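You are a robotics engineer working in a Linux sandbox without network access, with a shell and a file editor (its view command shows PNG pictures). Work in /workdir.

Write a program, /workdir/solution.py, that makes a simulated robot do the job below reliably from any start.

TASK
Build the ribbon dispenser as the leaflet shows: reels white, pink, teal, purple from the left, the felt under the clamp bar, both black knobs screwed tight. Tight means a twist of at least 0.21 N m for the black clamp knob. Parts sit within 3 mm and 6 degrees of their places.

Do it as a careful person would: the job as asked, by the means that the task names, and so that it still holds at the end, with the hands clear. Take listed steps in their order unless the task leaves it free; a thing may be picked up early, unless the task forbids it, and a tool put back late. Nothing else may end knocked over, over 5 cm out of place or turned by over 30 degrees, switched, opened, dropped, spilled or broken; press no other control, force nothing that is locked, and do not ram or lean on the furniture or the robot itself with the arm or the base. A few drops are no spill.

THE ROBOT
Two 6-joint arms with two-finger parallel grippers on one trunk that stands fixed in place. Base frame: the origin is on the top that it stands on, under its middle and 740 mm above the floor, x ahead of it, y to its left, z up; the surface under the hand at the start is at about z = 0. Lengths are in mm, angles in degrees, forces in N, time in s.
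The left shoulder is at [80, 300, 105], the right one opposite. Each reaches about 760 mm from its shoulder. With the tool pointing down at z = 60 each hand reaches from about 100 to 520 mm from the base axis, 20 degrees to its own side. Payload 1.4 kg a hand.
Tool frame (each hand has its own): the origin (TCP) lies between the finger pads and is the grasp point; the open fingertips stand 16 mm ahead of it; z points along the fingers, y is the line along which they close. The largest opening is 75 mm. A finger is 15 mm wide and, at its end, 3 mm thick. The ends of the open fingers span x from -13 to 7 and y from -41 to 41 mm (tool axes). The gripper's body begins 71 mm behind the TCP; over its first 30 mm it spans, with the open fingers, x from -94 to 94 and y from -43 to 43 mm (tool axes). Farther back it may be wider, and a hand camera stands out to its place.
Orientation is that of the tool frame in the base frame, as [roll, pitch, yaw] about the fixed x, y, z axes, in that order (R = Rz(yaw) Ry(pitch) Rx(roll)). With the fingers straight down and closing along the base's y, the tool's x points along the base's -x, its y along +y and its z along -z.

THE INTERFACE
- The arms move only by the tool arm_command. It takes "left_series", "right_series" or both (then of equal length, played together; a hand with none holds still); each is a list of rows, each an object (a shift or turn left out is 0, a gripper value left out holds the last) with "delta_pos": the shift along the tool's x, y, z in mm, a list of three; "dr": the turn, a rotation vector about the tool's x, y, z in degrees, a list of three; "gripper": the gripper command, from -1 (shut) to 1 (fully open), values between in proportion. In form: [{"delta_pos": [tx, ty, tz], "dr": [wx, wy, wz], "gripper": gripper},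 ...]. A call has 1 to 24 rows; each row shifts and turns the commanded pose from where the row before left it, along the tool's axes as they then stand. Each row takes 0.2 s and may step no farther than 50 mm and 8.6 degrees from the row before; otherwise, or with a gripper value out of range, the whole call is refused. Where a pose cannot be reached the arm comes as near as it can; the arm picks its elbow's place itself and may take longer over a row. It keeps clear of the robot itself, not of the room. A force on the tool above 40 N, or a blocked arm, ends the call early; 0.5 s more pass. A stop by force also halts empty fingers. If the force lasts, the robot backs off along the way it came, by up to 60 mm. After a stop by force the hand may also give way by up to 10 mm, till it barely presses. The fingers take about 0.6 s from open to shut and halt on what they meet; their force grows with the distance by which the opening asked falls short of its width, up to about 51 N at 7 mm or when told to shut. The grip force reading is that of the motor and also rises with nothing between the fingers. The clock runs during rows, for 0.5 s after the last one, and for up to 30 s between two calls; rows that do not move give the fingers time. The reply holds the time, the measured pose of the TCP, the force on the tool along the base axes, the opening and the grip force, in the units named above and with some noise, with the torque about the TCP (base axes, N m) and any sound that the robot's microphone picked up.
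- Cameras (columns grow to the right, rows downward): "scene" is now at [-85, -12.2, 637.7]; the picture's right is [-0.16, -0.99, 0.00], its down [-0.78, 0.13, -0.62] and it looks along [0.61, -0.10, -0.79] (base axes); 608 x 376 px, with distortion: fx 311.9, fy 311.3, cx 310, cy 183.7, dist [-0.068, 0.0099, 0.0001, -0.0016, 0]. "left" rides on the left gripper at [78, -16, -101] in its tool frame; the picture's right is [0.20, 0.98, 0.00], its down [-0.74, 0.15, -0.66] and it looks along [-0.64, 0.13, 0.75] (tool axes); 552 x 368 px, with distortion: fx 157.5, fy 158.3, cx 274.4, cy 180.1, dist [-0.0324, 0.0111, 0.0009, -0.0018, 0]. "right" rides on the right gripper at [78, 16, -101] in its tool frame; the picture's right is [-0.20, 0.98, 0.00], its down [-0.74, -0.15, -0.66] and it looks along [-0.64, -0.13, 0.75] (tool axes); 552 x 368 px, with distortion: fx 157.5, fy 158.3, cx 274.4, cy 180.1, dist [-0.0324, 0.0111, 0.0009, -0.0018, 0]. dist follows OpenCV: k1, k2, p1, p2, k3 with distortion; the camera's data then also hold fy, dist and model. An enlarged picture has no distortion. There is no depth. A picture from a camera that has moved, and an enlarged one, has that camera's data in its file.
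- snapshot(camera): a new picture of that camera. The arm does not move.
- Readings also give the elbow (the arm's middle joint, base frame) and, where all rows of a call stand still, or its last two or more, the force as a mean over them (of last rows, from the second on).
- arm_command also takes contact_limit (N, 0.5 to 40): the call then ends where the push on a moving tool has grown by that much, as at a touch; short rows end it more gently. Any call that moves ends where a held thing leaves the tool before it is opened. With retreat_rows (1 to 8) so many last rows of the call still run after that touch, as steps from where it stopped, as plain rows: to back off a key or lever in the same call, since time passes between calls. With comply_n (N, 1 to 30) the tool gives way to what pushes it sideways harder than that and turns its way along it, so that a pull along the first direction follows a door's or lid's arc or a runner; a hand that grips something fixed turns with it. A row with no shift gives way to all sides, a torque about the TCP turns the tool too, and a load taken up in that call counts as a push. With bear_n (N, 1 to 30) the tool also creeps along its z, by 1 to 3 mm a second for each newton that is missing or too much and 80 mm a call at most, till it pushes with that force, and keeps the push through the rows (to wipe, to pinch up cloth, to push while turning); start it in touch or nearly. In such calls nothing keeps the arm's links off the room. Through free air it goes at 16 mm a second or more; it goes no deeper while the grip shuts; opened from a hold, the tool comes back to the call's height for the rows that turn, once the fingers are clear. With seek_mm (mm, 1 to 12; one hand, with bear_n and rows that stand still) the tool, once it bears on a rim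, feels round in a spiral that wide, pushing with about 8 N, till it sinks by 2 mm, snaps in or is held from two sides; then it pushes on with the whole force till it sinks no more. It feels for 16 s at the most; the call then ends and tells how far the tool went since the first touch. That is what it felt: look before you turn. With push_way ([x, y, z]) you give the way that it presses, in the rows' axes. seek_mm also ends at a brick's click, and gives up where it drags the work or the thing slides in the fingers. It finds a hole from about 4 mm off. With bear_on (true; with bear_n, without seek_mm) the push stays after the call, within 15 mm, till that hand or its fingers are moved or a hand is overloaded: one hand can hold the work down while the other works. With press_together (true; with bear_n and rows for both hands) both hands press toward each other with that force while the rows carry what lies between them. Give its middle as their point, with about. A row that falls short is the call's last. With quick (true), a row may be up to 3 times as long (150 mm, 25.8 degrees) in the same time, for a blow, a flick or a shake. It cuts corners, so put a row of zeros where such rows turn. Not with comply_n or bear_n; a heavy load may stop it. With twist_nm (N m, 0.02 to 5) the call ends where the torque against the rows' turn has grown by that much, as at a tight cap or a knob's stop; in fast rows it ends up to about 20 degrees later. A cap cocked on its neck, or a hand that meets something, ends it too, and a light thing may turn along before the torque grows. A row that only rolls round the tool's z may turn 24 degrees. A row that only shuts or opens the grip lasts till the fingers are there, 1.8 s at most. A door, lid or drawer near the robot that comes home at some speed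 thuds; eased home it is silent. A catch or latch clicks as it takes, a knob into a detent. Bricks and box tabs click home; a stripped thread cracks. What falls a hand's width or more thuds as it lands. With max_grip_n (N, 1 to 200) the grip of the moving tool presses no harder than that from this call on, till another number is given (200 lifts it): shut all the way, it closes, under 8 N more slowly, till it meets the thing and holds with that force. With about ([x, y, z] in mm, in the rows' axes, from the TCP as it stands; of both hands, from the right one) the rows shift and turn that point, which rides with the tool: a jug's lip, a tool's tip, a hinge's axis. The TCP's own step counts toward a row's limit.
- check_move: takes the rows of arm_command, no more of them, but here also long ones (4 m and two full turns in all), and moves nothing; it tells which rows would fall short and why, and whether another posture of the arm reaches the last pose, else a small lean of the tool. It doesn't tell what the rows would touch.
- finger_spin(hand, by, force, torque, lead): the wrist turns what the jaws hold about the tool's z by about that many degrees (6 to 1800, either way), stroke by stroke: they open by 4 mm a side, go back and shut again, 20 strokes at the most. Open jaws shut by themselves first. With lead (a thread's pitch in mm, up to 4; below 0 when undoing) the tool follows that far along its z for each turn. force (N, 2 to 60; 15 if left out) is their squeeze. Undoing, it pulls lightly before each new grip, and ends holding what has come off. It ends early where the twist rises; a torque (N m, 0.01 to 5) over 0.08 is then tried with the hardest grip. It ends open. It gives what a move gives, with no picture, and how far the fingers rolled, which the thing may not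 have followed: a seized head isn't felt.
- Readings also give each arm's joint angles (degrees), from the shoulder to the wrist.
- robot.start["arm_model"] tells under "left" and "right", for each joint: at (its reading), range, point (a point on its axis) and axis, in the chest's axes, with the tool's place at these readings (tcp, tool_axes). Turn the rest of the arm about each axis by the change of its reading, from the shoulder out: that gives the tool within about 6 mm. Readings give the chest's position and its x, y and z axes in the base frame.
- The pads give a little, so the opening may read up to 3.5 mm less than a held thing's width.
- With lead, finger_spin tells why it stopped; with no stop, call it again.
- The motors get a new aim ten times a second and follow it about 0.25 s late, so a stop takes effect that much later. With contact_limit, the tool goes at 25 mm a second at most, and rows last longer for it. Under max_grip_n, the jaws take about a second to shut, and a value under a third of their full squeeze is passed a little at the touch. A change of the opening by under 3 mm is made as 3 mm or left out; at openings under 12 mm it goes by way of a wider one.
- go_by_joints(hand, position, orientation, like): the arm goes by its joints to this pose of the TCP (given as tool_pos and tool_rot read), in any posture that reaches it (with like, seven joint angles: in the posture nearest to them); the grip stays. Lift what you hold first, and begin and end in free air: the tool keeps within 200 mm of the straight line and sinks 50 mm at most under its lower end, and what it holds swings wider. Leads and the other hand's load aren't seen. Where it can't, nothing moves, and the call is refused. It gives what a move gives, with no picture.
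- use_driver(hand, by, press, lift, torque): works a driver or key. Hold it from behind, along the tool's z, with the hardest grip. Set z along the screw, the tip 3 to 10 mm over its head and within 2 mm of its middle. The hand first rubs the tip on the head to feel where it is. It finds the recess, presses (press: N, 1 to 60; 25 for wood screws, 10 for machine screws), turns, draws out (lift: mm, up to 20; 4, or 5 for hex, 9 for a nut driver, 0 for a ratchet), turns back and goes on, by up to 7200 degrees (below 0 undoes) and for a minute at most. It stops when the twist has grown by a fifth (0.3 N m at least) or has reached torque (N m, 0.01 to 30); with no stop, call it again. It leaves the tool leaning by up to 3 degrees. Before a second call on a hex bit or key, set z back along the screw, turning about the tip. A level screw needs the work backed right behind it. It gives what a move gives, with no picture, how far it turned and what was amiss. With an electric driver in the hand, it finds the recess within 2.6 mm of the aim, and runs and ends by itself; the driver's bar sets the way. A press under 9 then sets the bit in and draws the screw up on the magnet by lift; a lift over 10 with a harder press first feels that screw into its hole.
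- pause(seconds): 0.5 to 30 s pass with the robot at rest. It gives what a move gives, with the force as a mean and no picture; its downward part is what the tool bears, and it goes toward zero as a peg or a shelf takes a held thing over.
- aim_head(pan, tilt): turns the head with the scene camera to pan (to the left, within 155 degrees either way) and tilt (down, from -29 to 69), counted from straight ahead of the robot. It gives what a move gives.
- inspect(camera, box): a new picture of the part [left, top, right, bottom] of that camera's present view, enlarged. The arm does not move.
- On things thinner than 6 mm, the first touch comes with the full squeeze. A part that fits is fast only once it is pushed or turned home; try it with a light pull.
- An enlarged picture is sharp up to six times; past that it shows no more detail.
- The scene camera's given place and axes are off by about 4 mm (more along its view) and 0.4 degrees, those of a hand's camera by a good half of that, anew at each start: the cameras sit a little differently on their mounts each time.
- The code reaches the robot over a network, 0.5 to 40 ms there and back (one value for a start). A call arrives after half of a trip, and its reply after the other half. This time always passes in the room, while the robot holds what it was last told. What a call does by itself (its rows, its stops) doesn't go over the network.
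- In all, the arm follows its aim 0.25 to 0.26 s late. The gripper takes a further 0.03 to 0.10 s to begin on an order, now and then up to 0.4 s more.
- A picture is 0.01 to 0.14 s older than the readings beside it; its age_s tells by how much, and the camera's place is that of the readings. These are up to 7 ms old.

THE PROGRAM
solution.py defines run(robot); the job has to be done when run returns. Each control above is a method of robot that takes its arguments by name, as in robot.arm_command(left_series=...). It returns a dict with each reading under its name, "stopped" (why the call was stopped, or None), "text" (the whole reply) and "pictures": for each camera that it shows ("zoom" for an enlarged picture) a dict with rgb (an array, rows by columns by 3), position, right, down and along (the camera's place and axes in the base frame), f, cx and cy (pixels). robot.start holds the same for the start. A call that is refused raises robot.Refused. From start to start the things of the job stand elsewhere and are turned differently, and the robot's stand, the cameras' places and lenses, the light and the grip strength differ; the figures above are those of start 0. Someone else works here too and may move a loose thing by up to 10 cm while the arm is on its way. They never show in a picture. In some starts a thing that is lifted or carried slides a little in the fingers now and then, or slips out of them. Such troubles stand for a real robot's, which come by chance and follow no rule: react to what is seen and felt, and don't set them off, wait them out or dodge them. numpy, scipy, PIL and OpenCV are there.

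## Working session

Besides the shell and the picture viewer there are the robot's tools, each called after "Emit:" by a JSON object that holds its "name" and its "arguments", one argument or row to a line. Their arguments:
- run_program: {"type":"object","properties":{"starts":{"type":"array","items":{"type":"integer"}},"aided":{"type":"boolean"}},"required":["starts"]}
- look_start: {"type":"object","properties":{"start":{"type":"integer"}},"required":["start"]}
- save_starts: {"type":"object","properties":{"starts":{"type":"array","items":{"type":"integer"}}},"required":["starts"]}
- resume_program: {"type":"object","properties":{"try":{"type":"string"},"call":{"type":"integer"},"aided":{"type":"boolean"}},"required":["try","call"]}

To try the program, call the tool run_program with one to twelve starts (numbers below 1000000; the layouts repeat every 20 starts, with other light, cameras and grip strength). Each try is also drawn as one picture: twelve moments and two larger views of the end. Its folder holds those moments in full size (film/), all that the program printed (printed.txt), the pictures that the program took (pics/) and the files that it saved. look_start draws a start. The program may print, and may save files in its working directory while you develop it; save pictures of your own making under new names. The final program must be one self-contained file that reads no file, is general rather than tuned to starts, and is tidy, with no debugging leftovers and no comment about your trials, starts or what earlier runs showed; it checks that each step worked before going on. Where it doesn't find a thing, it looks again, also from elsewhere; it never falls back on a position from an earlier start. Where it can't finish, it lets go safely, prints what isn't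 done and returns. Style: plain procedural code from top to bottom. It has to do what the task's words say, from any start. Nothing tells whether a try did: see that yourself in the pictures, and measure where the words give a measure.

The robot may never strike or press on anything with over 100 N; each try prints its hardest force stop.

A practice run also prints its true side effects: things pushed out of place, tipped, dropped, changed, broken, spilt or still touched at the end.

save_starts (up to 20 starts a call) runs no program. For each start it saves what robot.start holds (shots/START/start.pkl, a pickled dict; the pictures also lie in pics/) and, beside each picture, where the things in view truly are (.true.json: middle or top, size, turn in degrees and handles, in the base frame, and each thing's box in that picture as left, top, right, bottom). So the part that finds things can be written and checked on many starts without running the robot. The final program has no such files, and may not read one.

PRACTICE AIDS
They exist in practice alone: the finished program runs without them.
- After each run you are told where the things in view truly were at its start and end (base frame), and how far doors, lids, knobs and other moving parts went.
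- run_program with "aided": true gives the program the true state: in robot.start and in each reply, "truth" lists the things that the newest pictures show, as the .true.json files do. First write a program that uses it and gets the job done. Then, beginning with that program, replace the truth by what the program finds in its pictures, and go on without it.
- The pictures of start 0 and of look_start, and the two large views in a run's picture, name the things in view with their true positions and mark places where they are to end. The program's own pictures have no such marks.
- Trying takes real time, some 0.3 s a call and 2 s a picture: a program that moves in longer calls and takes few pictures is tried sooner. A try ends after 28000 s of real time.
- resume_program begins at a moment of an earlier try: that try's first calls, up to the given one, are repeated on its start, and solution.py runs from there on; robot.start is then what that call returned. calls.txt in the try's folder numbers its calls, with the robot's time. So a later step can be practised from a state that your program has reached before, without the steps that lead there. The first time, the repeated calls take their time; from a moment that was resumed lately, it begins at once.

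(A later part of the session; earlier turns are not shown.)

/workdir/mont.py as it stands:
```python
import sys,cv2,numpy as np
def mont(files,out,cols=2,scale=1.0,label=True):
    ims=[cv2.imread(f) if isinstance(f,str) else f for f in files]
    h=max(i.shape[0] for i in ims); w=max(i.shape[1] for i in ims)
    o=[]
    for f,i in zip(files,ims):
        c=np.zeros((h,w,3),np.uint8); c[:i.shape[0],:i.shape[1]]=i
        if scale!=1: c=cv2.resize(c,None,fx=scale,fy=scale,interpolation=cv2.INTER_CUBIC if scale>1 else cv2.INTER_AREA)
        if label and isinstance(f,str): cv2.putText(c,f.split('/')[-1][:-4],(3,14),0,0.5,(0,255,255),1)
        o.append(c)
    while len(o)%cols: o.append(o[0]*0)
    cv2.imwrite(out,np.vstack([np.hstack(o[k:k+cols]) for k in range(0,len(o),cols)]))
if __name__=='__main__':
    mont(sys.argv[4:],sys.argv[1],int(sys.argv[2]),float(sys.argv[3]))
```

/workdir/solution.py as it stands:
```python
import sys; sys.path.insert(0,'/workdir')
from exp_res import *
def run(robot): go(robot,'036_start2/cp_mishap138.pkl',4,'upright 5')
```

```bash
cd /workdir && cat src/j_main.py inject.py exp_res.py lib.py show.sh
```

```text
# ---------------------------------------------------------------- the job

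def get_ready(job):
    """Raise the hands, place their cameras on them, and swing them aside."""
    for hand, side in SIDE.items():
        start = job["frames"][hand]
        move(job, hand, moved(start, (-20, 0, 150 - start[2, 3])))
        for x, y in ((200, 440), (150, 490), (270, 400)):
            move(job, hand, pointing((x, y * side, 150), 0, 12))
            if calibrate_mount(job, hand):
                break
    face_table(job)


def next_of(job, kind, tries):
    """Of the like parts that are not done: the one begun with, unless it keeps failing, else the nearest to the base."""
    def rank(name):
        far = np.inf if name in job["lost"] else np.linalg.norm(gap(job["frames"]["base"], place_of(job, name))[:3])
        return not job["holder"].get(name), tries.count(name) // 3, -tries.count(name), far
    return min((name for name in PARTS if name.split()[0] == kind and name not in job["done"]), key=rank)


def back_off(job):
    """Draw the hands up out of the work, and see what they still hold."""
    for hand, arm in job["arms"].items():
        for name in load_of(job, hand) if arm["opening"] < 3 else []:
            hand_over(job, name, None)
        if not load_of(job, hand) and arm["opening"] < 42:
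            set_grip(job, hand, 42)
        if job["frames"][hand][2, 3] < 135:
            move(job, hand, drawn_back(job["frames"][hand], 45), stride=8)
        for name in load_of(job, hand):
            find_held(job, hand, name)


def fetch(job, name, seat, doubted):
    """Get a loose part into a hand so that it can go to its seat: straight away, by way of the other hand, or after
    turning it over on the table."""
    for _ in range(4):
        if doubted:
            hand = look_closer(job, name)
            lying, seated = place_of(job, name), job["frames"]["base"] @ moved(seat, HANDLING[kind_of(name)]["rests"] * UP)
            if np.linalg.norm(gap(lying, seated)[:3]) < 6 and sits(job, hand, name, seat):
                return
            job["frames"][name] = lying
        take(job, name, seat)
        plan = job["hold"].get("passes") and plan_pass(job, name, seat)
        if plan:
            pass_on(job, name, *plan)
        if job["hold"] is HANDLING[kind_of(name)]:
            return
        set_down(job, name, seat)
        doubted = True
    raise Failed(f"{name} cannot be set upright")


def mount(job, kind, seat):
    """Put a part of this kind into its seat. After a mishap, look at everything anew and try again."""
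    tries = []
    while len(tries) < 8:
        name = next_of(job, kind, tries)
        try:
            if tries:
                back_off(job)
                if job["holder"].get(name) in SIDE and (len(tries) % 2 == 0 or job["hold"] is not HANDLING[kind_of(name)]):
                    set_down(job, name, seat)
                take_stock(job)
            if not job["holder"].get(name):
                fetch(job, name, seat, name in tries + job["lost"])
            if job["holder"][name] in SIDE:
                put_in(job, name, seat)
            if kind == "knob":
                screw_down(job, name, seat)
            return name
        except job["mishaps"] as mishap:
            log(job, 'MISHAP', mishap)  # DBG
            for c in ('scene', 'left', 'right'): shot(job, look(job, c), [], [])  # DBG
            checkpoint(job, f'mishap{job["nshot"]}')  # DBG
            print(f"Trying again: {mishap}")
            tries.append(name)
    raise Failed(f"{name} could not be put in")


def check_work(job):
    """With the hands aside, look the dispenser over. A part that has left its seat counts as loose again."""
    for hand in SIDE:
        park(job, hand)
    built = built_up(job)
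    unfastened = {name: SEATED for name in built if kind_of(name) in ("upright", "reel")}
    met = fit(job, [look(job, "scene", corners_of(job, *built))], built, {"scene": FINE, **unfastened}, [("scene", built)])
    log(job, 'WORK', {k: round(float(v), 2) for k, v in met.items()})  # DBG
    for name in unfastened:
        if met[name] < 0.3:
            hand_over(job, name, None)
            del job["done"][name]


def build(job):
    """Take the steps that are not done, in the leaflet's order."""
    for step, (kind, seat) in enumerate(STEPS):
        if step not in job["done"].values():
            name = mount(job, kind, seat)
            job["done"][name], job["frames"][name] = step, seat
            checkpoint(job, name.replace(' ', ''))  # DBG


def give_up(job):
    """Put down what is held and take the hands away from the work."""
    try:
        back_off(job)
        for hand in SIDE:
            for name in load_of(job, hand):
                set_down(job, name, pose())
            park(job, hand)
    except job["mishaps"] as mishap:
        print("While making room:", mishap)
        for hand in SIDE:
            set_grip(job, hand, 60)


def run(robot):
    job = begin(robot)
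    try:
        get_ready(job)
        for _ in range(3):
            take_stock(job)
            build(job)
            check_work(job)
            if len(job["done"]) == len(PARTS):
                break
    except job["mishaps"] as mishap:
        log(job, 'FAILED', mishap)  # DBG
        print("Stopped:", mishap)
        give_up(job)
    undone = [name for name in PARTS if name not in job["done"]]
    print("Not done: " + ", ".join(undone) if undone else "The dispenser is built.")
import numpy as np
class Dropper:
    """Practice only: lets go of the held thing somewhere on a long carry."""
    def __init__(self, robot, seed): self.robot=robot; self.armed=False; self.rng=np.random.default_rng(seed); self.last=robot.start; self.dropped=0
    def __getattr__(self, k): return getattr(self.robot, k)
    def arm_command(self, **kw):
        hand='left' if 'left_series' in kw else 'right'; rows=kw[hand+'_series']
        far=sum(np.linalg.norm(r.get('delta_pos',[0,0,0])) for r in rows)
        w=self.last[hand+'_gripper_width']
        if self.armed and far>120 and self.last[hand+'_grasp_force']>8 and w>5:
            self.armed=False; self.dropped+=1
            steps=np.cumsum([np.linalg.norm(r['delta_pos'])+5 for r in rows]); k=int(np.searchsorted(steps,self.rng.uniform(0,steps[-1])))
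            k=min(max(k,0),len(rows)-1); rows=[dict(r) for r in rows[:k+2]]; rows[k]['gripper']=(w+5)/37.5-1
            self.robot.arm_command(**{hand+'_series':rows})
            self.robot.arm_command(**{hand+'_series':[{'gripper':-1}]})
            self.last=dict(self.robot.pause(seconds=1)); self.last['stopped']='the held thing left the tool (injected)'
            return self.last
        self.last=self.robot.arm_command(**kw); return self.last
import lib
from lib import *
def go(robot,cp,step,name):
    job=restore(robot,cp); lib.screw_down=lambda *a: None
    back_off(job); take_stock(job); kind,seat=STEPS[step]
    try:
        fetch(job,name,seat,True)
        if job['holder'][name] in SIDE: put_in(job,name,seat)
        print('OK')
    except job['mishaps'] as e:
        log(job,'MISHAP',e); print('mishap',e)
        for c in ('scene','left','right'): shot(job,look(job,c),[],[])
        checkpoint(job,'mishap')
import glob,pickle,os,json,time
_src=''.join(open(f).read() for f in sorted(glob.glob('/workdir/src/*.py')))
exec(compile(_src,'all.py','exec'))
np.set_printoptions(precision=2,suppress=True,linewidth=200)
def overlay(frames,view,bodies,scenery=None,scale=2,gamma=0.8):
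    im=(255*(view['rgb'][:,:,::-1]/255.)**gamma).astype(np.uint8); im=cv2.resize(im,None,fx=scale,fy=scale,interpolation=cv2.INTER_CUBIC)
    for b in bodies:
        px,n,w,_=visible_edges(frames,view,b,bodies if scenery is None else scenery)
        if not len(px): continue
        m,c=match_edges(view,px,n,2)
        for p,mm,cc in zip(px,m,c):
            q=tuple(int(v) for v in np.round(((p+0.5)*scale-0.5)*16))
            cv2.circle(im,q,12,(0,255,0) if abs(mm)<1.3 and cc>0.15 else (0,0,255),-1,cv2.LINE_AA,4)
    return im
def load(f): return pickle.load(open(f,'rb'))
def readpose(r,h): return pose(r[h+'_tool_pos'],*r[h+'_tool_rot'])
def loadshot(f):
    d=load(f); v=d['view']; v['rgb']=cv2.imdecode(d['png'],1); v['smooth']=cv2.GaussianBlur(v['rgb'].astype(np.float32),(0,0),0.8)
    job={'frames':d['frames'],'holder':d['holder'],'arms':d['arms'],'reply':{'t':0}}
    return job,v
#!/bin/bash
# usage: show.sh pattern [dir]
d=${2:-$(ls -d /workdir/runs/* | tail -1)}; echo $d; grep -E "$1" $d/log.txt | cut -c1-${W:-150}
```

```bash
cd /workdir && printf "import sys; sys.path.insert(0,'/workdir')\nfrom exp_drop import *\n" > solution.py
```

```text
(no output)
```

Emit:
{"name": "run_program", "arguments": {
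  "starts": [3,2,4,5]
}}

```text
start 3: the program ran to its end; ended at 1136 s after 959 calls; force stops 0; side effects: none; picture: runs/039_start3/film.png
truly, at the start (base frame, mm): wooden upright middle [327.0, 237.0, 47.0], turned -86.0 degrees; wooden upright middle [330.0, 191.0, 47.0], turned -86.0 degrees; wooden upright middle [333.0, 145.0, 47.0], turned -86.0 degrees; wooden upright middle [336.0, 99.0, 47.0], turned -86.0 degrees; wooden upright middle [339.0, 53.0, 47.0], turned -86.0 degrees; white lace reel middle [325.0, -425.0, 34.0], turned 0.0 degrees; pink ribbon reel middle [225.0, -515.0, 34.0], turned 0.0 degrees; teal ribbon reel middle [325.0, -515.0, 34.0], turned 0.0 degrees; green felt strip middle [188.0, 136.0, 19.0], turned -86.0 degrees; silver clamp bar middle [243.0, 140.0, 20.0], turned -86.0 degrees; black clamp knob middle [292.0, -336.0, 15.0], turned -99.0 degrees; black clamp knob middle [350.0, -363.0, 15.0], turned -68.0 degrees; purple sock middle [546.0, 307.0, 19.0], its own corners (two of the hem, then the upper outer ends) [[492.0, 277.0, 3.0], [598.0, 326.0, 1.0], [564.0, 342.0, 2.0], [551.0, 343.0, 7.0]], the middle of its top edge [566.0, 320.0, 51.0], 38% lying open; dispenser leaflet middle [526.0, -148.0, 133.0], turned -87.0 degrees; purple sock middle [553.0, 377.0, 16.0], its own corners (two of the hem, then the upper outer ends) [[488.0, 361.0, 3.0], [571.0, 411.0, 9.0], [540.0, 426.0, 2.0], [585.0, 416.0, 19.0]], the middle of its top edge [586.0, 362.0, 15.0], 40% lying open; small pink lace top middle [552.0, 177.0, 31.0], its own corners (two of the hem, then the upper outer ends) [[568.0, 250.0, 10.0], [616.0, 85.0, 2.0], [547.0, 152.0, 1.0], [533.0, 173.0, 1.0]], the middle of its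 top edge [612.0, 147.0, 2.0], 15% lying open
truly, at the end (base frame, mm): wooden upright middle [294.0, -116.0, 51.0], turned -90.0 degrees; wooden upright middle [294.0, -160.0, 51.0], turned -90.0 degrees; wooden upright middle [294.0, -203.0, 51.0], turned -90.0 degrees; wooden upright middle [294.0, -247.0, 51.0], turned -90.0 degrees; wooden upright middle [294.0, -74.0, 51.0], turned 90.0 degrees; white lace reel middle [294.0, -95.0, 71.0], turned 0.0 degrees; pink ribbon reel middle [294.0, -137.0, 71.0], turned -180.0 degrees; teal ribbon reel middle [294.0, -182.0, 71.0], turned 0.0 degrees; purple ribbon reel middle [294.0, -224.0, 72.0], turned 6.0 degrees; green felt strip middle [210.0, -159.0, 27.0], turned -90.0 degrees; silver clamp bar middle [210.0, -161.0, 33.0], turned -90.0 degrees; black clamp knob middle [210.0, -56.0, 49.0], turned -3.0 degrees; black clamp knob middle [210.0, -264.0, 49.0], turned -87.0 degrees; board of reels middle [275.0, -445.0, 7.0], turned -90.0 degrees; dispenser base middle [265.0, -160.0, 25.0], turned -90.0 degrees; board of uprights middle [278.0, 142.0, 8.0], turned -86.0 degrees
Trying again: the left arm was stopped on its way
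Trying again: the right arm was stopped on its way
Trying again: the right arm was stopped on its way
Trying again: the right hand met something
Trying again: upright 5 cannot be set upright
Trying again: upright 5 is not where it was
Trying again: the right arm was stopped on its way
done 13

start 2: the program ran to its end; ended at 673 s after 626 calls; force stops 0; side effects: none; picture: runs/039_start2/film.png
truly, at the start (base frame, mm): wooden upright middle [326.0, 324.0, 47.0], turned -85.0 degrees; wooden upright middle [330.0, 278.0, 47.0], turned -85.0 degrees; wooden upright middle [334.0, 232.0, 47.0], turned -85.0 degrees; wooden upright middle [338.0, 186.0, 47.0], turned -85.0 degrees; wooden upright middle [342.0, 140.0, 47.0], turned -85.0 degrees; white lace reel middle [325.0, -325.0, 34.0], turned 0.0 degrees; teal ribbon reel middle [325.0, -415.0, 34.0], turned 0.0 degrees; purple ribbon reel middle [225.0, -325.0, 34.0], turned 0.0 degrees; green felt strip middle [190.0, 219.0, 19.0], turned -85.0 degrees; silver clamp bar middle [245.0, 224.0, 20.0], turned -85.0 degrees; black clamp knob middle [129.0, -247.0, 7.0], turned 57.0 degrees; black clamp knob middle [306.0, -246.0, 15.0], turned 47.0 degrees; board of uprights middle [279.0, 227.0, 8.0], turned -85.0 degrees; small pink lace top middle [552.0, 277.0, 31.0], its own corners (two of the hem, then the upper outer ends) [[568.0, 350.0, 10.0], [616.0, 185.0, 2.0], [547.0, 252.0, 1.0], [533.0, 273.0, 1.0]], the middle of its top edge [612.0, 247.0, 2.0], 15% lying open; board of reels middle [275.0, -345.0, 7.0], turned -90.0 degrees; green shorts middle [546.0, -388.0, 37.0], its own corners (two of the hem, then the upper outer ends) [[508.0, -364.0, 1.0], [527.0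, -450.0, 2.0], [577.0, -412.0, 2.0], [592.0, -363.0, 1.0]], the middle of its top edge [638.0, -382.0, 6.0], 24% lying open
truly, at the end (base frame, mm): wooden upright middle [294.0, 27.0, 51.0], turned -90.0 degrees; wooden upright middle [294.0, -16.0, 51.0], turned -90.0 degrees; wooden upright middle [294.0, -60.0, 51.0], turned -90.0 degrees; wooden upright middle [294.0, -103.0, 51.0], turned -90.0 degrees; wooden upright middle [294.0, -146.0, 51.0], turned 90.0 degrees; white lace reel middle [294.0, 5.0, 71.0], turned 0.0 degrees; pink ribbon reel middle [293.0, -38.0, 71.0], turned 180.0 degrees; teal ribbon reel middle [294.0, -82.0, 71.0], turned 0.0 degrees; purple ribbon reel middle [295.0, -125.0, 71.0], turned 0.0 degrees; green felt strip middle [211.0, -59.0, 27.0], turned -90.0 degrees; silver clamp bar middle [210.0, -59.0, 33.0], turned -90.0 degrees; black clamp knob middle [210.0, -164.0, 49.0], turned 18.0 degrees; black clamp knob middle [210.0, 44.0, 44.0], turned 21.0 degrees; board of reels middle [275.0, -345.0, 7.0], turned -90.0 degrees; board of uprights middle [279.0, 227.0, 8.0], turned -85.0 degrees; small blue lace top middle [544.0, -576.0, 32.0], its own corners (two of the hem, then the upper outer ends) [[465.0, -583.0, 6.0], [479.0, -532.0, 1.0], [550.0, -496.0, 41.0], [621.0, -582.0, 1.0]], the middle of its top edge [557.0, -534.0, 59.0], 13% lying open
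Trying again: the left arm was stopped on its way
Trying again: the right arm was stopped on its way
Trying again: the left arm was stopped on its way
Trying again: the right arm was stopped on its way
done 13

start 4: the program ran to its end; ended at 609 s after 526 calls; force stops 0; side effects: none; picture: runs/039_start4/film.png
truly, at the start (base frame, mm): wooden upright middle [360.0, 282.0, 47.0], turned -95.0 degrees; wooden upright middle [356.0, 236.0, 47.0], turned -95.0 degrees; wooden upright middle [352.0, 190.0, 47.0], turned -95.0 degrees; wooden upright middle [348.0, 145.0, 47.0], turned -95.0 degrees; wooden upright middle [345.0, 99.0, 47.0], turned -95.0 degrees; white lace reel middle [323.0, -368.0, 34.0], turned 3.0 degrees; pink ribbon reel middle [228.0, -463.0, 34.0], turned 3.0 degrees; teal ribbon reel middle [328.0, -458.0, 34.0], turned 3.0 degrees; purple ribbon reel middle [223.0, -374.0, 34.0], turned 3.0 degrees; green felt strip middle [208.0, 202.0, 19.0], turned -95.0 degrees; silver clamp bar middle [262.0, 198.0, 20.0], turned -95.0 degrees; black clamp knob middle [262.0, -281.0, 15.0], turned -135.0 degrees; black clamp knob middle [348.0, -299.0, 15.0], turned -52.0 degrees; board of uprights middle [297.0, 195.0, 8.0], turned -95.0 degrees; small pink lace top middle [552.0, 227.0, 31.0], its own corners (two of the hem, then the upper outer ends) [[568.0, 300.0, 10.0], [616.0, 135.0, 2.0], [547.0, 202.0, 1.0], [533.0, 223.0, 1.0]], the middle of its top edge [612.0, 197.0, 2.0], 15% lying open; purple sock middle [546.0, 357.0, 19.0], its own corners (two of the hem, then the upper outer ends) [[492.0, 327.0, 3.0], [598.0, 376.0, 1.0], [564.0, 392.0, 2.0], [551.0, 393.0, 7.0]], the middle of its top edge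 [566.0, 370.0, 51.0], 38% lying open
truly, at the end (base frame, mm): wooden upright middle [294.0, -41.0, 55.0], turned -90.0 degrees; wooden upright middle [294.0, -69.0, 51.0], turned -90.0 degrees; wooden upright middle [294.0, -110.0, 51.0], turned -90.0 degrees; wooden upright middle [294.0, -154.0, 51.0], turned -90.0 degrees; wooden upright middle [294.0, -196.0, 51.0], turned -90.0 degrees; white lace reel middle [323.0, -368.0, 34.0], turned 3.0 degrees; pink ribbon reel middle [228.0, -463.0, 34.0], turned 3.0 degrees; teal ribbon reel middle [328.0, -458.0, 34.0], turned 3.0 degrees; purple ribbon reel middle [223.0, -374.0, 34.0], turned 3.0 degrees; green felt strip middle [210.0, -109.0, 27.0], turned -90.0 degrees; silver clamp bar middle [209.0, -111.0, 33.0], turned -90.0 degrees; black clamp knob middle [210.0, -6.0, 49.0], turned -135.0 degrees; black clamp knob middle [210.0, -214.0, 49.0], turned -52.0 degrees; board of reels middle [274.0, -391.0, 7.0], turned -87.0 degrees; board of uprights middle [297.0, 195.0, 8.0], turned -95.0 degrees; dispenser base middle [265.0, -110.0, 25.0], turned -90.0 degrees
Trying again: the left arm was stopped on its way
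Trying again: the right arm was stopped on its way
Trying again: the left arm was stopped on its way
Trying again: no way to take hold of upright 5
Trying again: no way to take hold of upright 5
Trying again: no way to take hold of upright 5
Trying again: no way to take hold of upright 5
Trying again: no way to take hold of upright 5
Trying again: no way to take hold of upright 5
Trying again: no way to take hold of upright 5
FAILED upright 5 could not be put in
done 8

start 5: the program ran to its end; ended at 1059 s after 896 calls; force stops 0; side effects: none; picture: runs/039_start5/film.png
truly, at the start (base frame, mm): wooden upright middle [402.0, 329.0, 47.0], turned -92.0 degrees; wooden upright middle [400.0, 283.0, 47.0], turned -92.0 degrees; wooden upright middle [399.0, 237.0, 47.0], turned -92.0 degrees; wooden upright middle [398.0, 191.0, 47.0], turned -92.0 degrees; wooden upright middle [397.0, 145.0, 47.0], turned -92.0 degrees; white lace reel middle [374.0, -329.0, 34.0], turned 0.0 degrees; pink ribbon reel middle [274.0, -418.0, 34.0], turned 0.0 degrees; teal ribbon reel middle [374.0, -419.0, 34.0], turned 0.0 degrees; purple ribbon reel middle [274.0, -328.0, 34.0], turned 0.0 degrees; green felt strip middle [254.0, 241.0, 19.0], turned -92.0 degrees; silver clamp bar middle [309.0, 239.0, 20.0], turned -92.0 degrees; black clamp knob middle [265.0, -276.0, 15.0], turned -62.0 degrees; black clamp knob middle [390.0, -214.0, 11.0], turned -178.0 degrees; board of uprights middle [344.0, 238.0, 8.0], turned -92.0 degrees; board of reels middle [324.0, -348.0, 7.0], turned -90.0 degrees; small pink lace top middle [602.0, 277.0, 31.0], its own corners (two of the hem, then the upper outer ends) [[618.0, 350.0, 10.0], [666.0, 185.0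, 2.0], [597.0, 252.0, 1.0], [583.0, 273.0, 1.0]], the middle of its top edge [662.0, 247.0, 2.0], 15% lying open
truly, at the end (base frame, mm): wooden upright middle [344.0, -17.0, 51.0], turned -90.0 degrees; wooden upright middle [344.0, -60.0, 51.0], turned -90.0 degrees; wooden upright middle [344.0, -104.0, 51.0], turned -90.0 degrees; wooden upright middle [344.0, -147.0, 51.0], turned -90.0 degrees; wooden upright middle [443.0, -64.0, 6.0], turned -6.0 degrees; white lace reel middle [374.0, -329.0, 34.0], turned 0.0 degrees; pink ribbon reel middle [274.0, -418.0, 34.0], turned 0.0 degrees; teal ribbon reel middle [374.0, -419.0, 34.0], turned 0.0 degrees; purple ribbon reel middle [274.0, -328.0, 34.0], turned 0.0 degrees; green felt strip middle [260.0, -61.0, 27.0], turned -90.0 degrees; silver clamp bar middle [260.0, -61.0, 33.0], turned -90.0 degrees; black clamp knob middle [208.0, -275.0, 13.0], turned -84.0 degrees; black clamp knob middle [260.0, 44.0, 49.0], turned 64.0 degrees; board of reels middle [324.0, -348.0, 7.0], turned -90.0 degrees; board of uprights middle [344.0, 238.0, 8.0], turned -92.0 degrees
Trying again: the left arm was stopped on its way
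Trying again: the left hand met something
Trying again: the left hand met something
Trying again: the left hand met something
Trying again: the right arm was stopped on its way
Trying again: no place to set knob 1 down
Trying again: no place to set knob 1 down
Trying again: no place to set knob 1 down
Trying again: no place to set knob 1 down
Trying again: no place to set knob 1 down
Trying again: no place to set knob 1 down
Trying again: no place to set knob 1 down
FAILED knob 1 could not be put in
While making room: no place to set knob 1 down
Trying again: the left arm was stopped on its way
Trying again: the left hand met something
Trying again: no way to take hold of upright 2
Trying again: the left hand met something
Trying again: no way to take hold of upright 2
Trying again: no way to take hold of upright 2
Trying again: no way to take hold of upright 2
Trying again: no way to take hold of upright 2
Trying again: no way to take hold of upright 2
Trying again: no way to take hold of upright 2
Trying again: no way to take hold of upright 2
Trying again: no way to take hold of upright 2
Trying again: no way to take hold of upright 2
Trying again: no way to take hold of upright 2
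Trying again: no way to take hold of upright 2
Trying again: no way to take hold of upright 2
Trying again: no way to take hold of upright 2
Trying again: no way to take hold of upright 2
Trying again: no way to take hold of upright 2
Trying again: no way to take hold of upright 2
FAILED upright 2 could not be put in
While making room: no place to set knob 1 down
done 7
```

View /workdir/runs/039_start5/film.png

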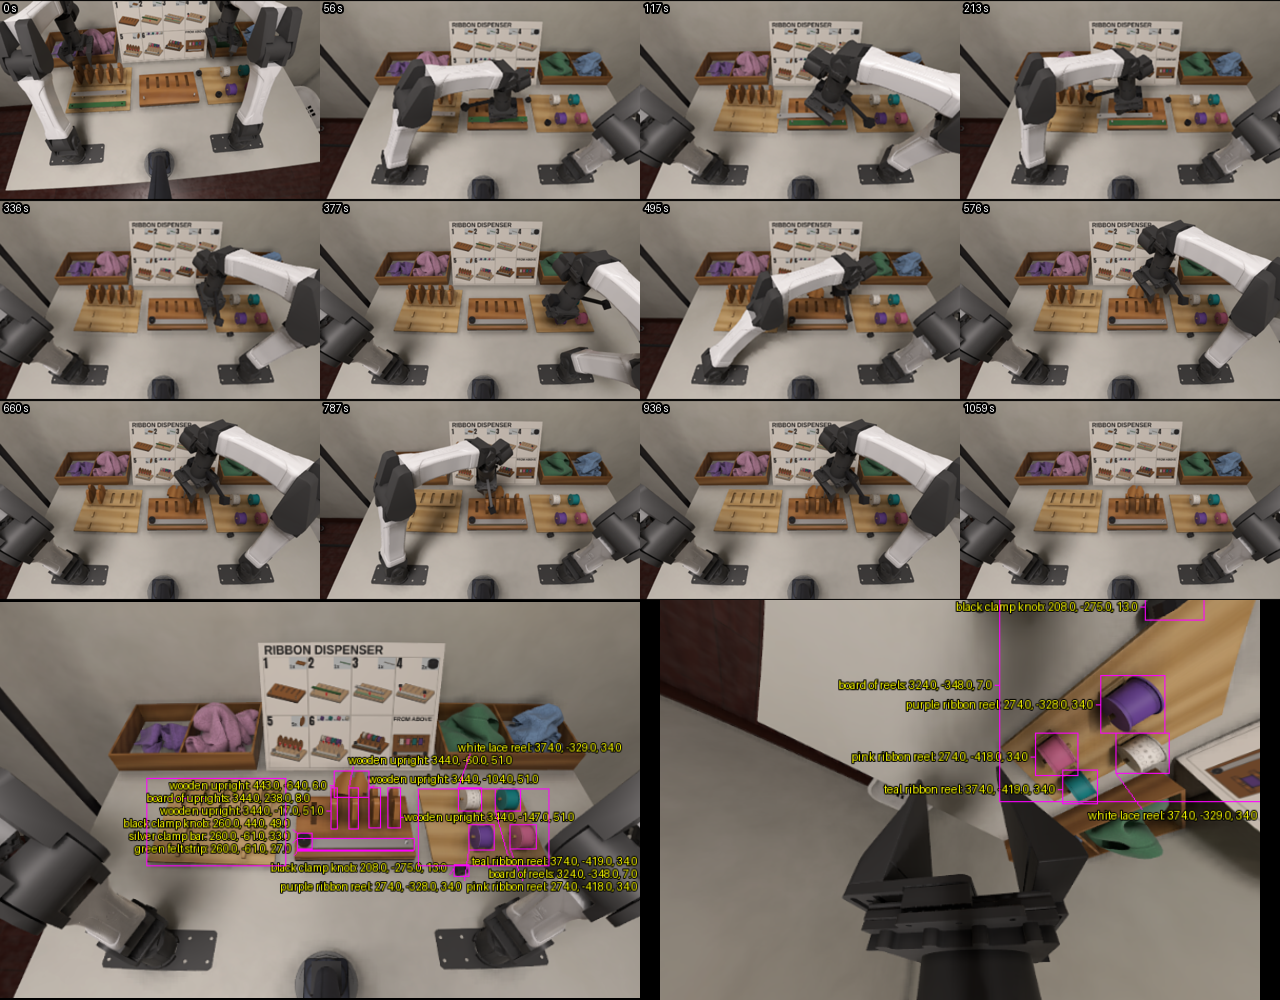

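```bash
cd /workdir && W=170 ./show.sh "MISHAP|PLAN|PASS|REST|FAILED|GRIP|HELD" runs/039_start5 | head -70
```

```text
runs/039_start5
  13.0 PLAN felt -0.0 left cost 0 tilt 5 z [-0.   -0.09 -1.  ] [ 18. -11. 137.  53.  85. -74.]
  39.5 GRIP felt [-0.    0.09  0.97  0.48 -0.04 -0.04]
  43.0 HELD felt [ 0.12 -0.83  2.15 -0.17 -0.59  0.13]
  70.3 PLAN bar -0.0 left cost 0 tilt 5 z [-0.   -0.09 -1.  ] [ 14.   1. 125.  53.  85. -77.]
  81.1 GRIP bar [ 1.73  0.17  0.29  1.17  0.43 -0.04]
  84.2 HELD bar [ 0.04 -1.62  0.23 -0.7  -1.78 -0.35]
  91.2 MISHAP the left arm was stopped on its way
 116.6 PLAN bar -19.6 left cost 0 tilt 5 z [ 0.04 -0.08 -1.  ] [ 54.  26.  92.  57.  89. -35.]
 140.8 MISHAP the left hand met something
 160.2 PLAN bar -22.4 left cost 0 tilt 35 z [ 0.05 -0.57 -0.82] [ 44.   5. 122.  25.  68. -41.]
 181.8 MISHAP the left hand met something
 201.8 PLAN bar -20.7 left cost 0 tilt 5 z [ 0.01 -0.09 -1.  ] [ 53.  27.  90.  59.  87. -36.]
 220.9 MISHAP the left hand met something
 240.5 PLAN bar -24.7 left cost 0 tilt 35 z [ 0.05 -0.57 -0.82] [ 44.   5. 122.  25.  68. -41.]
 260.1 GRIP bar [-2.09 -0.1  -1.96  0.12 -0.09  0.14]
 263.0 HELD bar [ 0.5  -0.09 -3.36 -0.36  0.29  0.97]
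 276.9 PLAN knob 2 -0.9 right cost 0 tilt 20 z [-0.18 -0.08 -0.98] [ 22.  29.  93.  70.  90. -97.]
 299.9 GRIP knob 2 [-0.19 -0.88 -0.26  0.16  0.01  0.16]
 302.7 HELD knob 2 [ 0.84  0.32 -1.3   0.09 -0.11  0.04]
 319.6 PLAN knob 1 -0.3 right cost 0 tilt 5 z [ 0.02  0.09 -1.  ] [ 14.  -8. 134.  52.  85. -66.]
 329.0 GRIP knob 1 [ 0.35  0.42 -0.78  0.59  0.3   0.13]
 331.9 HELD knob 1 [ 0.92  0.29 -0.69  0.6  -0.9   0.49]
 338.6 MISHAP the right arm was stopped on its way
 353.2 PLAN knob 1 -15.3 right cost 15 tilt 90 z [-0.    0.17 -0.98] [ 15. -23. 144.  56.  80. -76.]
 369.4 GRIP knob 1 [ 0.04 -0.13 -1.31  0.21  0.27  0.12]
 372.6 HELD knob 1 [-3.21 -3.17  0.49 -0.44 -0.28  3.27]
 372.6 MISHAP no place to set knob 1 down
 374.6 MISHAP no place to set knob 1 down
 376.5 MISHAP no place to set knob 1 down
 376.5 MISHAP no place to set knob 1 down
 376.5 MISHAP no place to set knob 1 down
 376.5 MISHAP no place to set knob 1 down
 376.5 MISHAP no place to set knob 1 down
 376.5 FAILED knob 1 could not be put in
 379.7 PLAN upright 2 -0.6 left cost 0 tilt 40 z [ 0.64 -0.02 -0.77] [ 29.   3. 120.  20. 107.  22.]
 398.6 GRIP upright 2 [ 0.27  0.28 -0.89  0.12 -0.1   0.01]
 400.8 HELD upright 2 [ 5.41 -0.39  0.23  0.03 -2.89 -0.34]
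 406.3 MISHAP the left arm was stopped on its way
 433.9 PLAN upright 2 -28.5 left cost 15 tilt 110 z [ 0.34 -0.06 -0.94] [ 47.  46.  63.  54. 102.  35.]
 453.0 MISHAP the left hand met something
 468.0 PLAN upright 2 -30
 468.0 MISHAP no way to take hold of upright 2
 474.5 PLAN upright 1 -0.6 left cost 0 tilt 40 z [ 0.64 -0.02 -0.77] [ 21.  -1. 124.  18. 102.  15.]
 486.0 GRIP upright 1 [ 0.37  0.79  0.66 -0.19 -0.67  0.29]
 488.6 HELD upright 1 [-0.88 -0.41  0.95 -0.13 -0.29 -0.11]
 535.8 PLAN upright 2 -27.7 left cost 15 tilt 110 z [ 0.34 -0.06 -0.94] [ 47.  46.  63.  54. 102.  35.]
 547.3 MISHAP the left hand met something
 562.4 PLAN upright 2 -30
 562.4 MISHAP no way to take hold of upright 2
 574.9 PLAN upright 2 -30
 574.9 MISHAP no way to take hold of upright 2
 581.4 PLAN upright 3 0.0 left cost 0 tilt 25 z [ 0.42 -0.01 -0.91] [ 11.   7. 110.  38.  94.   9.]
 594.6 GRIP upright 3 [-0.56  0.71 -0.42  0.22 -0.02 -0.18]
 596.9 HELD upright 3 [-0.57 -0.6   0.15 -0.19 -0.42 -0.04]
 629.7 PLAN upright 2 -30
 629.7 MISHAP no way to take hold of upright 2
 646.2 PLAN upright 2 -30
 646.2 MISHAP no way to take hold of upright 2
 658.6 PLAN upright 2 -30
 658.6 MISHAP no way to take hold of upright 2
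 665.1 PLAN upright 4 0.0 left cost 0 tilt 25 z [ 0.42 -0.01 -0.91] [  3.   6. 111.  37.  91.   1.]
 677.9 GRIP upright 4 [ 0.14 -0.04 -0.68 -0.04 -0.29  0.04]
 680.3 HELD upright 4 [ 0.06 -0.96 -0.59 -0.67  0.64 -0.14]
 702.6 PLAN upright 2 -30
 702.6 MISHAP no way to take hold of upright 2
 718.5 PLAN upright 2 -30
 718.5 MISHAP no way to take hold of upright 2
 740.5 PLAN upright 2 -30
 740.5 MISHAP no way to take hold of upright 2
```

```bash
cd /workdir && W=200 ./show.sh "MISHAP|SPOT upright 5|PLAN upright 5|CHECKPOINT mis" runs/039_start4 | sed -n 6,22p; awk '$1>=430 && $1<=454' runs/039_start5/log.txt | grep -E "send|travel|MISHAP|shot|SPOT" | cut -c1-230 | tail -22
```

```text
 208.4 MISHAP the right arm was stopped on its way
 208.4 CHECKPOINT mishap87
 215.7 SPOT upright 5 0.78 [357.55 270.61   8.06   0.01   0.04 174.8 ]
 410.1 PLAN upright 5 0.0 left cost 0 tilt 25 z [ 0.42 -0.04 -0.91] [  6.  -3. 121.  37.  90.   0.]
 428.6 MISHAP the left arm was stopped on its way
 428.6 CHECKPOINT mishap182
 438.5 SPOT upright 5 0.84 [290.86 -29.65  21.78  30.41  -0.38  -0.33]
 465.2 SPOT upright 5 0.65 [291.33 -29.49  21.92  30.8   -0.13  -0.2 ]
 465.2 PLAN upright 5 -30
 465.2 MISHAP no way to take hold of upright 5
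 465.2 CHECKPOINT mishap188
 471.0 SPOT upright 5 0.87 [290.8  -29.66  21.68  30.2   -0.39  -0.23]
 488.4 SPOT upright 5 0.72 [291.41 -29.01  21.94  30.92  -0.36  -0.23]
 488.4 PLAN upright 5 -30
 488.4 MISHAP no way to take hold of upright 5
 488.4 CHECKPOINT mishap194
 494.3 SPOT upright 5 0.87 [290.78 -29.62  21.67  30.25  -0.33  -0.22]
 433.9    shot 170
 433.9 SPOT upright 2 0.78 [405.55 -56.06   5.78  73.78  61.82  61.75]
 433.9    shot 171
 433.9 travel right z 158 150 clear 30.0 room 8.0
 439.6 send right 19 at [ 134.41 -490.73  150.37] lag [ 0.63  0.74 -0.39 -0.17 -0.11 -0.  ] F [0.7, -0.6, 1.0] w 74.4  ["right joints allow a turn about the tool's z of: [160.0, -90.0]"]
 439.6 travel left z 150 64 clear 23.0 room 11.3
 445.1 send left 27 at [390.65 -28.57  66.69] lag [ 14.24 -27.63  -1.67  -0.25  -0.74  -2.28] F [5.9, -6.5, 2.4] w 74.8  ["left joints allow a turn about the tool's z of: [160.0, -80.0]"]
 446.2 send left 27 at [403.6  -53.86  60.8 ] lag [ 1.24 -2.03  3.33 -0.02 -0.07 -0.64] F [-2.7, 3.0, -2.0] w 74.8  ["left joints allow a turn about the tool's z of: [150.0, -80.0]"]
 446.2    shot 172
 446.2    shot 173
 447.8 send left 3 at [404.03 -55.42  45.9 ] lag [ 2.44 -2.47 -1.17  0.05  0.01 -0.53] F [0.7, -1.2, 1.6] w 74.8  ["left joints allow a turn about the tool's z of: [150.0, -80.0]"]
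 448.6 send left 1 at [405.45 -55.72  39.56] lag [ 2.16 -2.71  0.79  0.15  0.04 -0.45] F [-7.4, 8.3, -1.7] w 74.8  ["left joints allow a turn about the tool's z of: [150.0, -80.0]"]
 448.6    shot 174
 449.9 send left 3 at [407.26 -60.18  25.96] lag [-0.05  1.56 -5.64  0.86  0.94 -0.41] F [2.9, -4.2, 3.5] w 74.8  ["left joints allow a turn about the tool's z of: [150.0, -80.0]"]
 450.6 send left 1 at [407.04 -59.87  24.89] lag [ -2.04   5.4  -10.75   1.56   1.86  -0.17] F [-6.8, 8.3, 1.7] w 74.8  ["left joints allow a turn about the tool's z of: [150.0, -80.0]"]
 451.4 send left 1 at [408.39 -58.07  24.97] lag [ -5.4    7.43 -15.98   2.34   2.77  -0.18] F [1.6, -3.7, 6.2] w 74.8  ["left joints allow a turn about the tool's z of: [150.0, -80.0]"]
 451.4    shot 175
 452.3 send left 1 at [408.   -58.88  24.47] lag [ -8.31  10.4  -20.58   3.06   3.77  -0.08] F [-6.8, 5.7, 2.6] w 74.8  ["left joints allow a turn about the tool's z of: [150.0, -80.0]"]
 453.0 MISHAP the left hand met something
 453.0    shot 176
 453.0    shot 177
 453.0    shot 178
```

View /workdir/runs/039_start4/film.png

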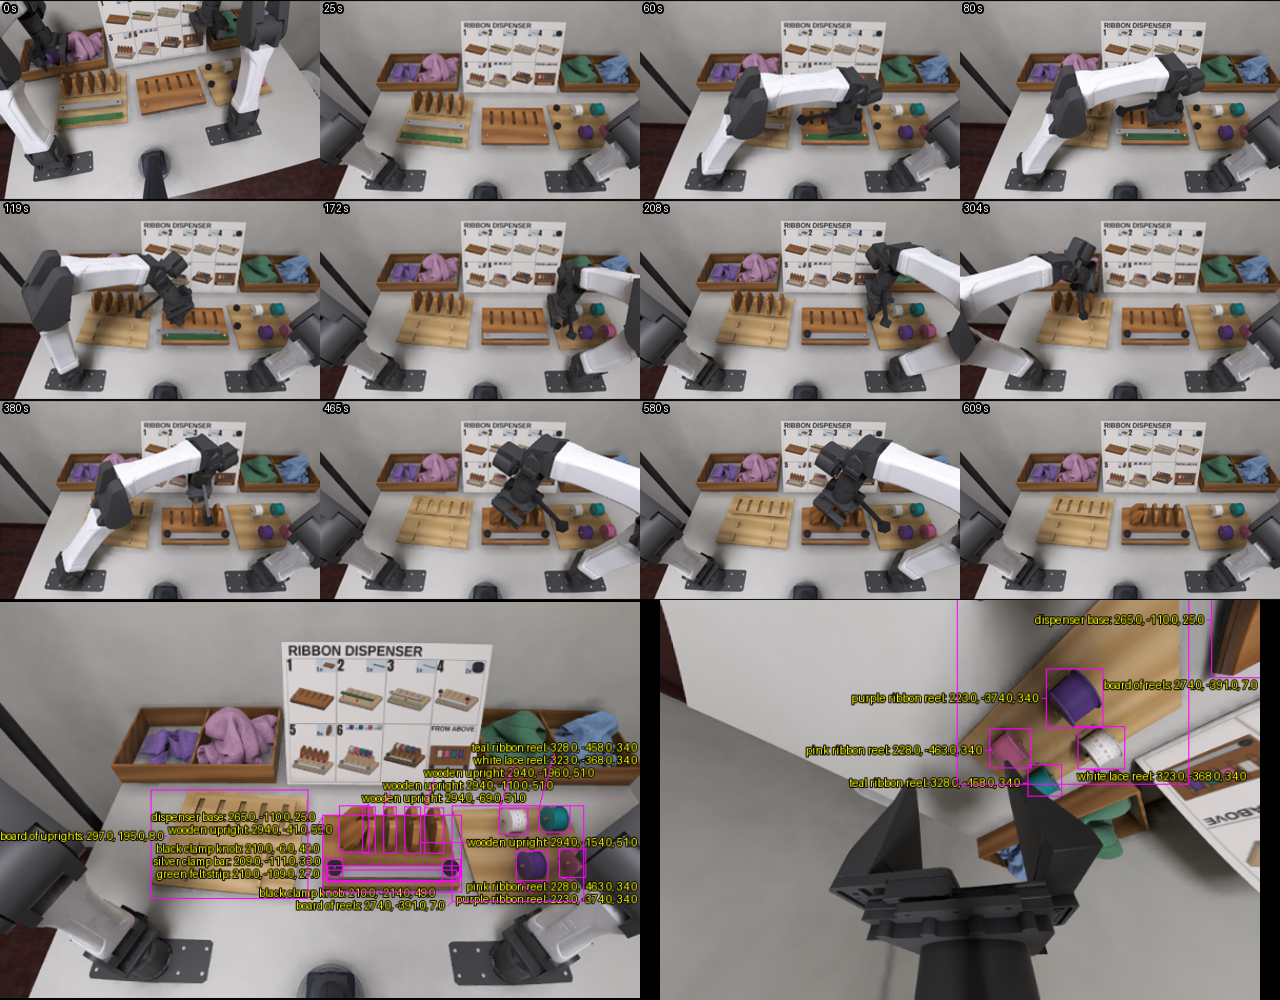

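```bash
cd /workdir && awk '$1>=91 && $1<=141' runs/039_start5/log.txt | grep -E "send|SPOT bar|MISHAP|shot" | cut -c1-150 | tail -16; ls runs/039_start5/*.pkl; cat tp.py
```

```text
 132.4 send left 23 at [293.12  21.2   85.58] lag [-0.29 -2.88  0.03  0.49  0.38 -0.26] F [-1.0, 2.0, -0.8] w 41.6  ["left joints allow a turn about t
 132.4    shot 44
 132.4    shot 45
 134.7 send left 4 at [293.9   17.76  63.28] lag [-1.23 -2.54 -1.4   0.11  0.38 -0.24] F [-0.6, -0.2, 0.9] w 41.6  ["left joints allow a turn about th
 135.4 send left 1 at [293.4   17.47  62.18] lag [-1.62 -2.36 -1.44 -0.25  0.38 -0.15] F [1.1, 0.7, 0.6] w 41.6  ["left joints allow a turn about the 
 135.4    shot 46
 136.8 send left 3 at [293.22  16.96  44.93] lag [-0.89 -1.06 -6.18  0.03  0.12 -0.19] F [1.3, -2.1, 4.9] w 41.6  ["left joints allow a turn about the
 137.6 send left 1 at [293.97  17.27  44.44] lag [ -0.76  -0.39 -10.27   0.31  -0.11  -0.35] F [2.3, -5.1, 10.2] w 41.6  ["left joints allow a turn ab
 138.3 send left 1 at [292.84  16.76  44.84] lag [  0.63   0.78 -14.85   1.13   0.21  -0.2 ] F [2.9, -4.7, 10.1] w 41.6  ["left joints allow a turn ab
 138.3    shot 47
 139.3 send left 1 at [293.95  17.08  44.4 ] lag [  0.83   1.68 -18.79   1.78   0.63  -0.25] F [0.2, -0.9, 11.0] w 41.6  ["left joints allow a turn ab
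 140.1 send left 1 at [294.23  17.02  44.14] lag [  0.79   2.69 -22.34   1.8    0.7   -0.15] F [-3.7, 3.7, 10.8] w 41.6  ["left joints allow a turn ab
 140.8 MISHAP the left hand met something
 140.8    shot 48
 140.8    shot 49
 140.8    shot 50
runs/039_start5/cp_bar.pkl
runs/039_start5/cp_felt.pkl
runs/039_start5/cp_knob2.pkl
runs/039_start5/cp_mishap113.pkl
runs/039_start5/cp_mishap124.pkl
runs/039_start5/cp_mishap128.pkl
runs/039_start5/cp_mishap132.pkl
runs/039_start5/cp_mishap136.pkl
runs/039_start5/cp_mishap140.pkl
runs/039_start5/cp_mishap144.pkl
runs/039_start5/cp_mishap148.pkl
runs/039_start5/cp_mishap157.pkl
runs/039_start5/cp_mishap178.pkl
runs/039_start5/cp_mishap195.pkl
runs/039_start5/cp_mishap242.pkl
runs/039_start5/cp_mishap259.pkl
runs/039_start5/cp_mishap276.pkl
runs/039_start5/cp_mishap312.pkl
runs/039_start5/cp_mishap329.pkl
runs/039_start5/cp_mishap346.pkl
runs/039_start5/cp_mishap377.pkl
runs/039_start5/cp_mishap394.pkl
runs/039_start5/cp_mishap40.pkl
runs/039_start5/cp_mishap411.pkl
runs/039_start5/cp_mishap439.pkl
runs/039_start5/cp_mishap456.pkl
runs/039_start5/cp_mishap473.pkl
runs/039_start5/cp_mishap490.pkl
runs/039_start5/cp_mishap50.pkl
runs/039_start5/cp_mishap507.pkl
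runs/039_start5/cp_mishap524.pkl
runs/039_start5/cp_mishap541.pkl
runs/039_start5/cp_mishap558.pkl
runs/039_start5/cp_mishap60.pkl
runs/039_start5/cp_mishap70.pkl
runs/039_start5/cp_upright1.pkl
runs/039_start5/cp_upright3.pkl
runs/039_start5/cp_upright4.pkl
runs/039_start5/cp_upright5.pkl
from lib import *
import lib,sys
out=[]
lib.log=lambda j,*a: out.append(' '.join(str(x) for x in a))
lib.clear_of_robot=lambda *a: True
for f in sorted(glob.glob('st/'+sys.argv[1]+'*.pkl')):
    F,H,A,name=load(f); job={'frames':F,'holder':H,'arms':A,'done':{},'misses':[],'reply':{'t':0}}; kind=kind_of(name)
    if len(sys.argv)>2 and kind not in sys.argv[2]: continue
    seat=[s for k,s in STEPS if kind_of(k)==kind][-2 if kind in('upright','reel','knob') else 0]
    print(f[3:-4],name,step_between(pose(),F[name]))
    for _ in range(5):
        t=time.time(); p=plan_grip(job,name,seat); print('   ',out[-1],round(time.time()-t))
        if len(p)==1 or p[2] is HANDLING[kind]: break
        _,hand,hold,grip,turn=p; F[name]=F[name]@turn; F[hand]=F[name]@grip; job['hold']=hold; hand_over(job,name,hand); A[hand]['opening']=hold['width']; t=time.time()
        if hold.get('passes'):
            r=plan_pass(job,name,seat); print('   ',out[-1],round(time.time()-t))
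            if r: break
        try: T=plan_rest(job,name,seat)
        except Failed as e: print('   ',e); break
        print('   ',out[-1],round(time.time()-t)); F[name]=T; H[name]=None
```

```bash
cd /workdir && grep -E "SPOT bar" runs/039_start5/log.txt | head -5; python3 mont.py /tmp/m.png 2 0.9 runs/039_start5/o/045.jpg runs/039_start5/o/047.jpg runs/039_start5/o/174.jpg runs/039_start5/o/175.jpg
```

```text
  13.0 SPOT bar 0.89 [310.21 239.39  16.     0.01   0.06 178.54]
 100.6 SPOT bar 0.84 [294.52  -6.28  25.11  -0.53   6.63 178.17]
 116.6 SPOT bar 0.76 [ 296.02   -6.85   23.46    3.85    0.44 -178.78]
 148.6 SPOT bar 0.86 [295.76  -7.2   23.57  -0.08  -2.93   0.87]
 160.2 SPOT bar 0.76 [295.7   -6.89  23.56  -0.08  -2.92   0.97]
```

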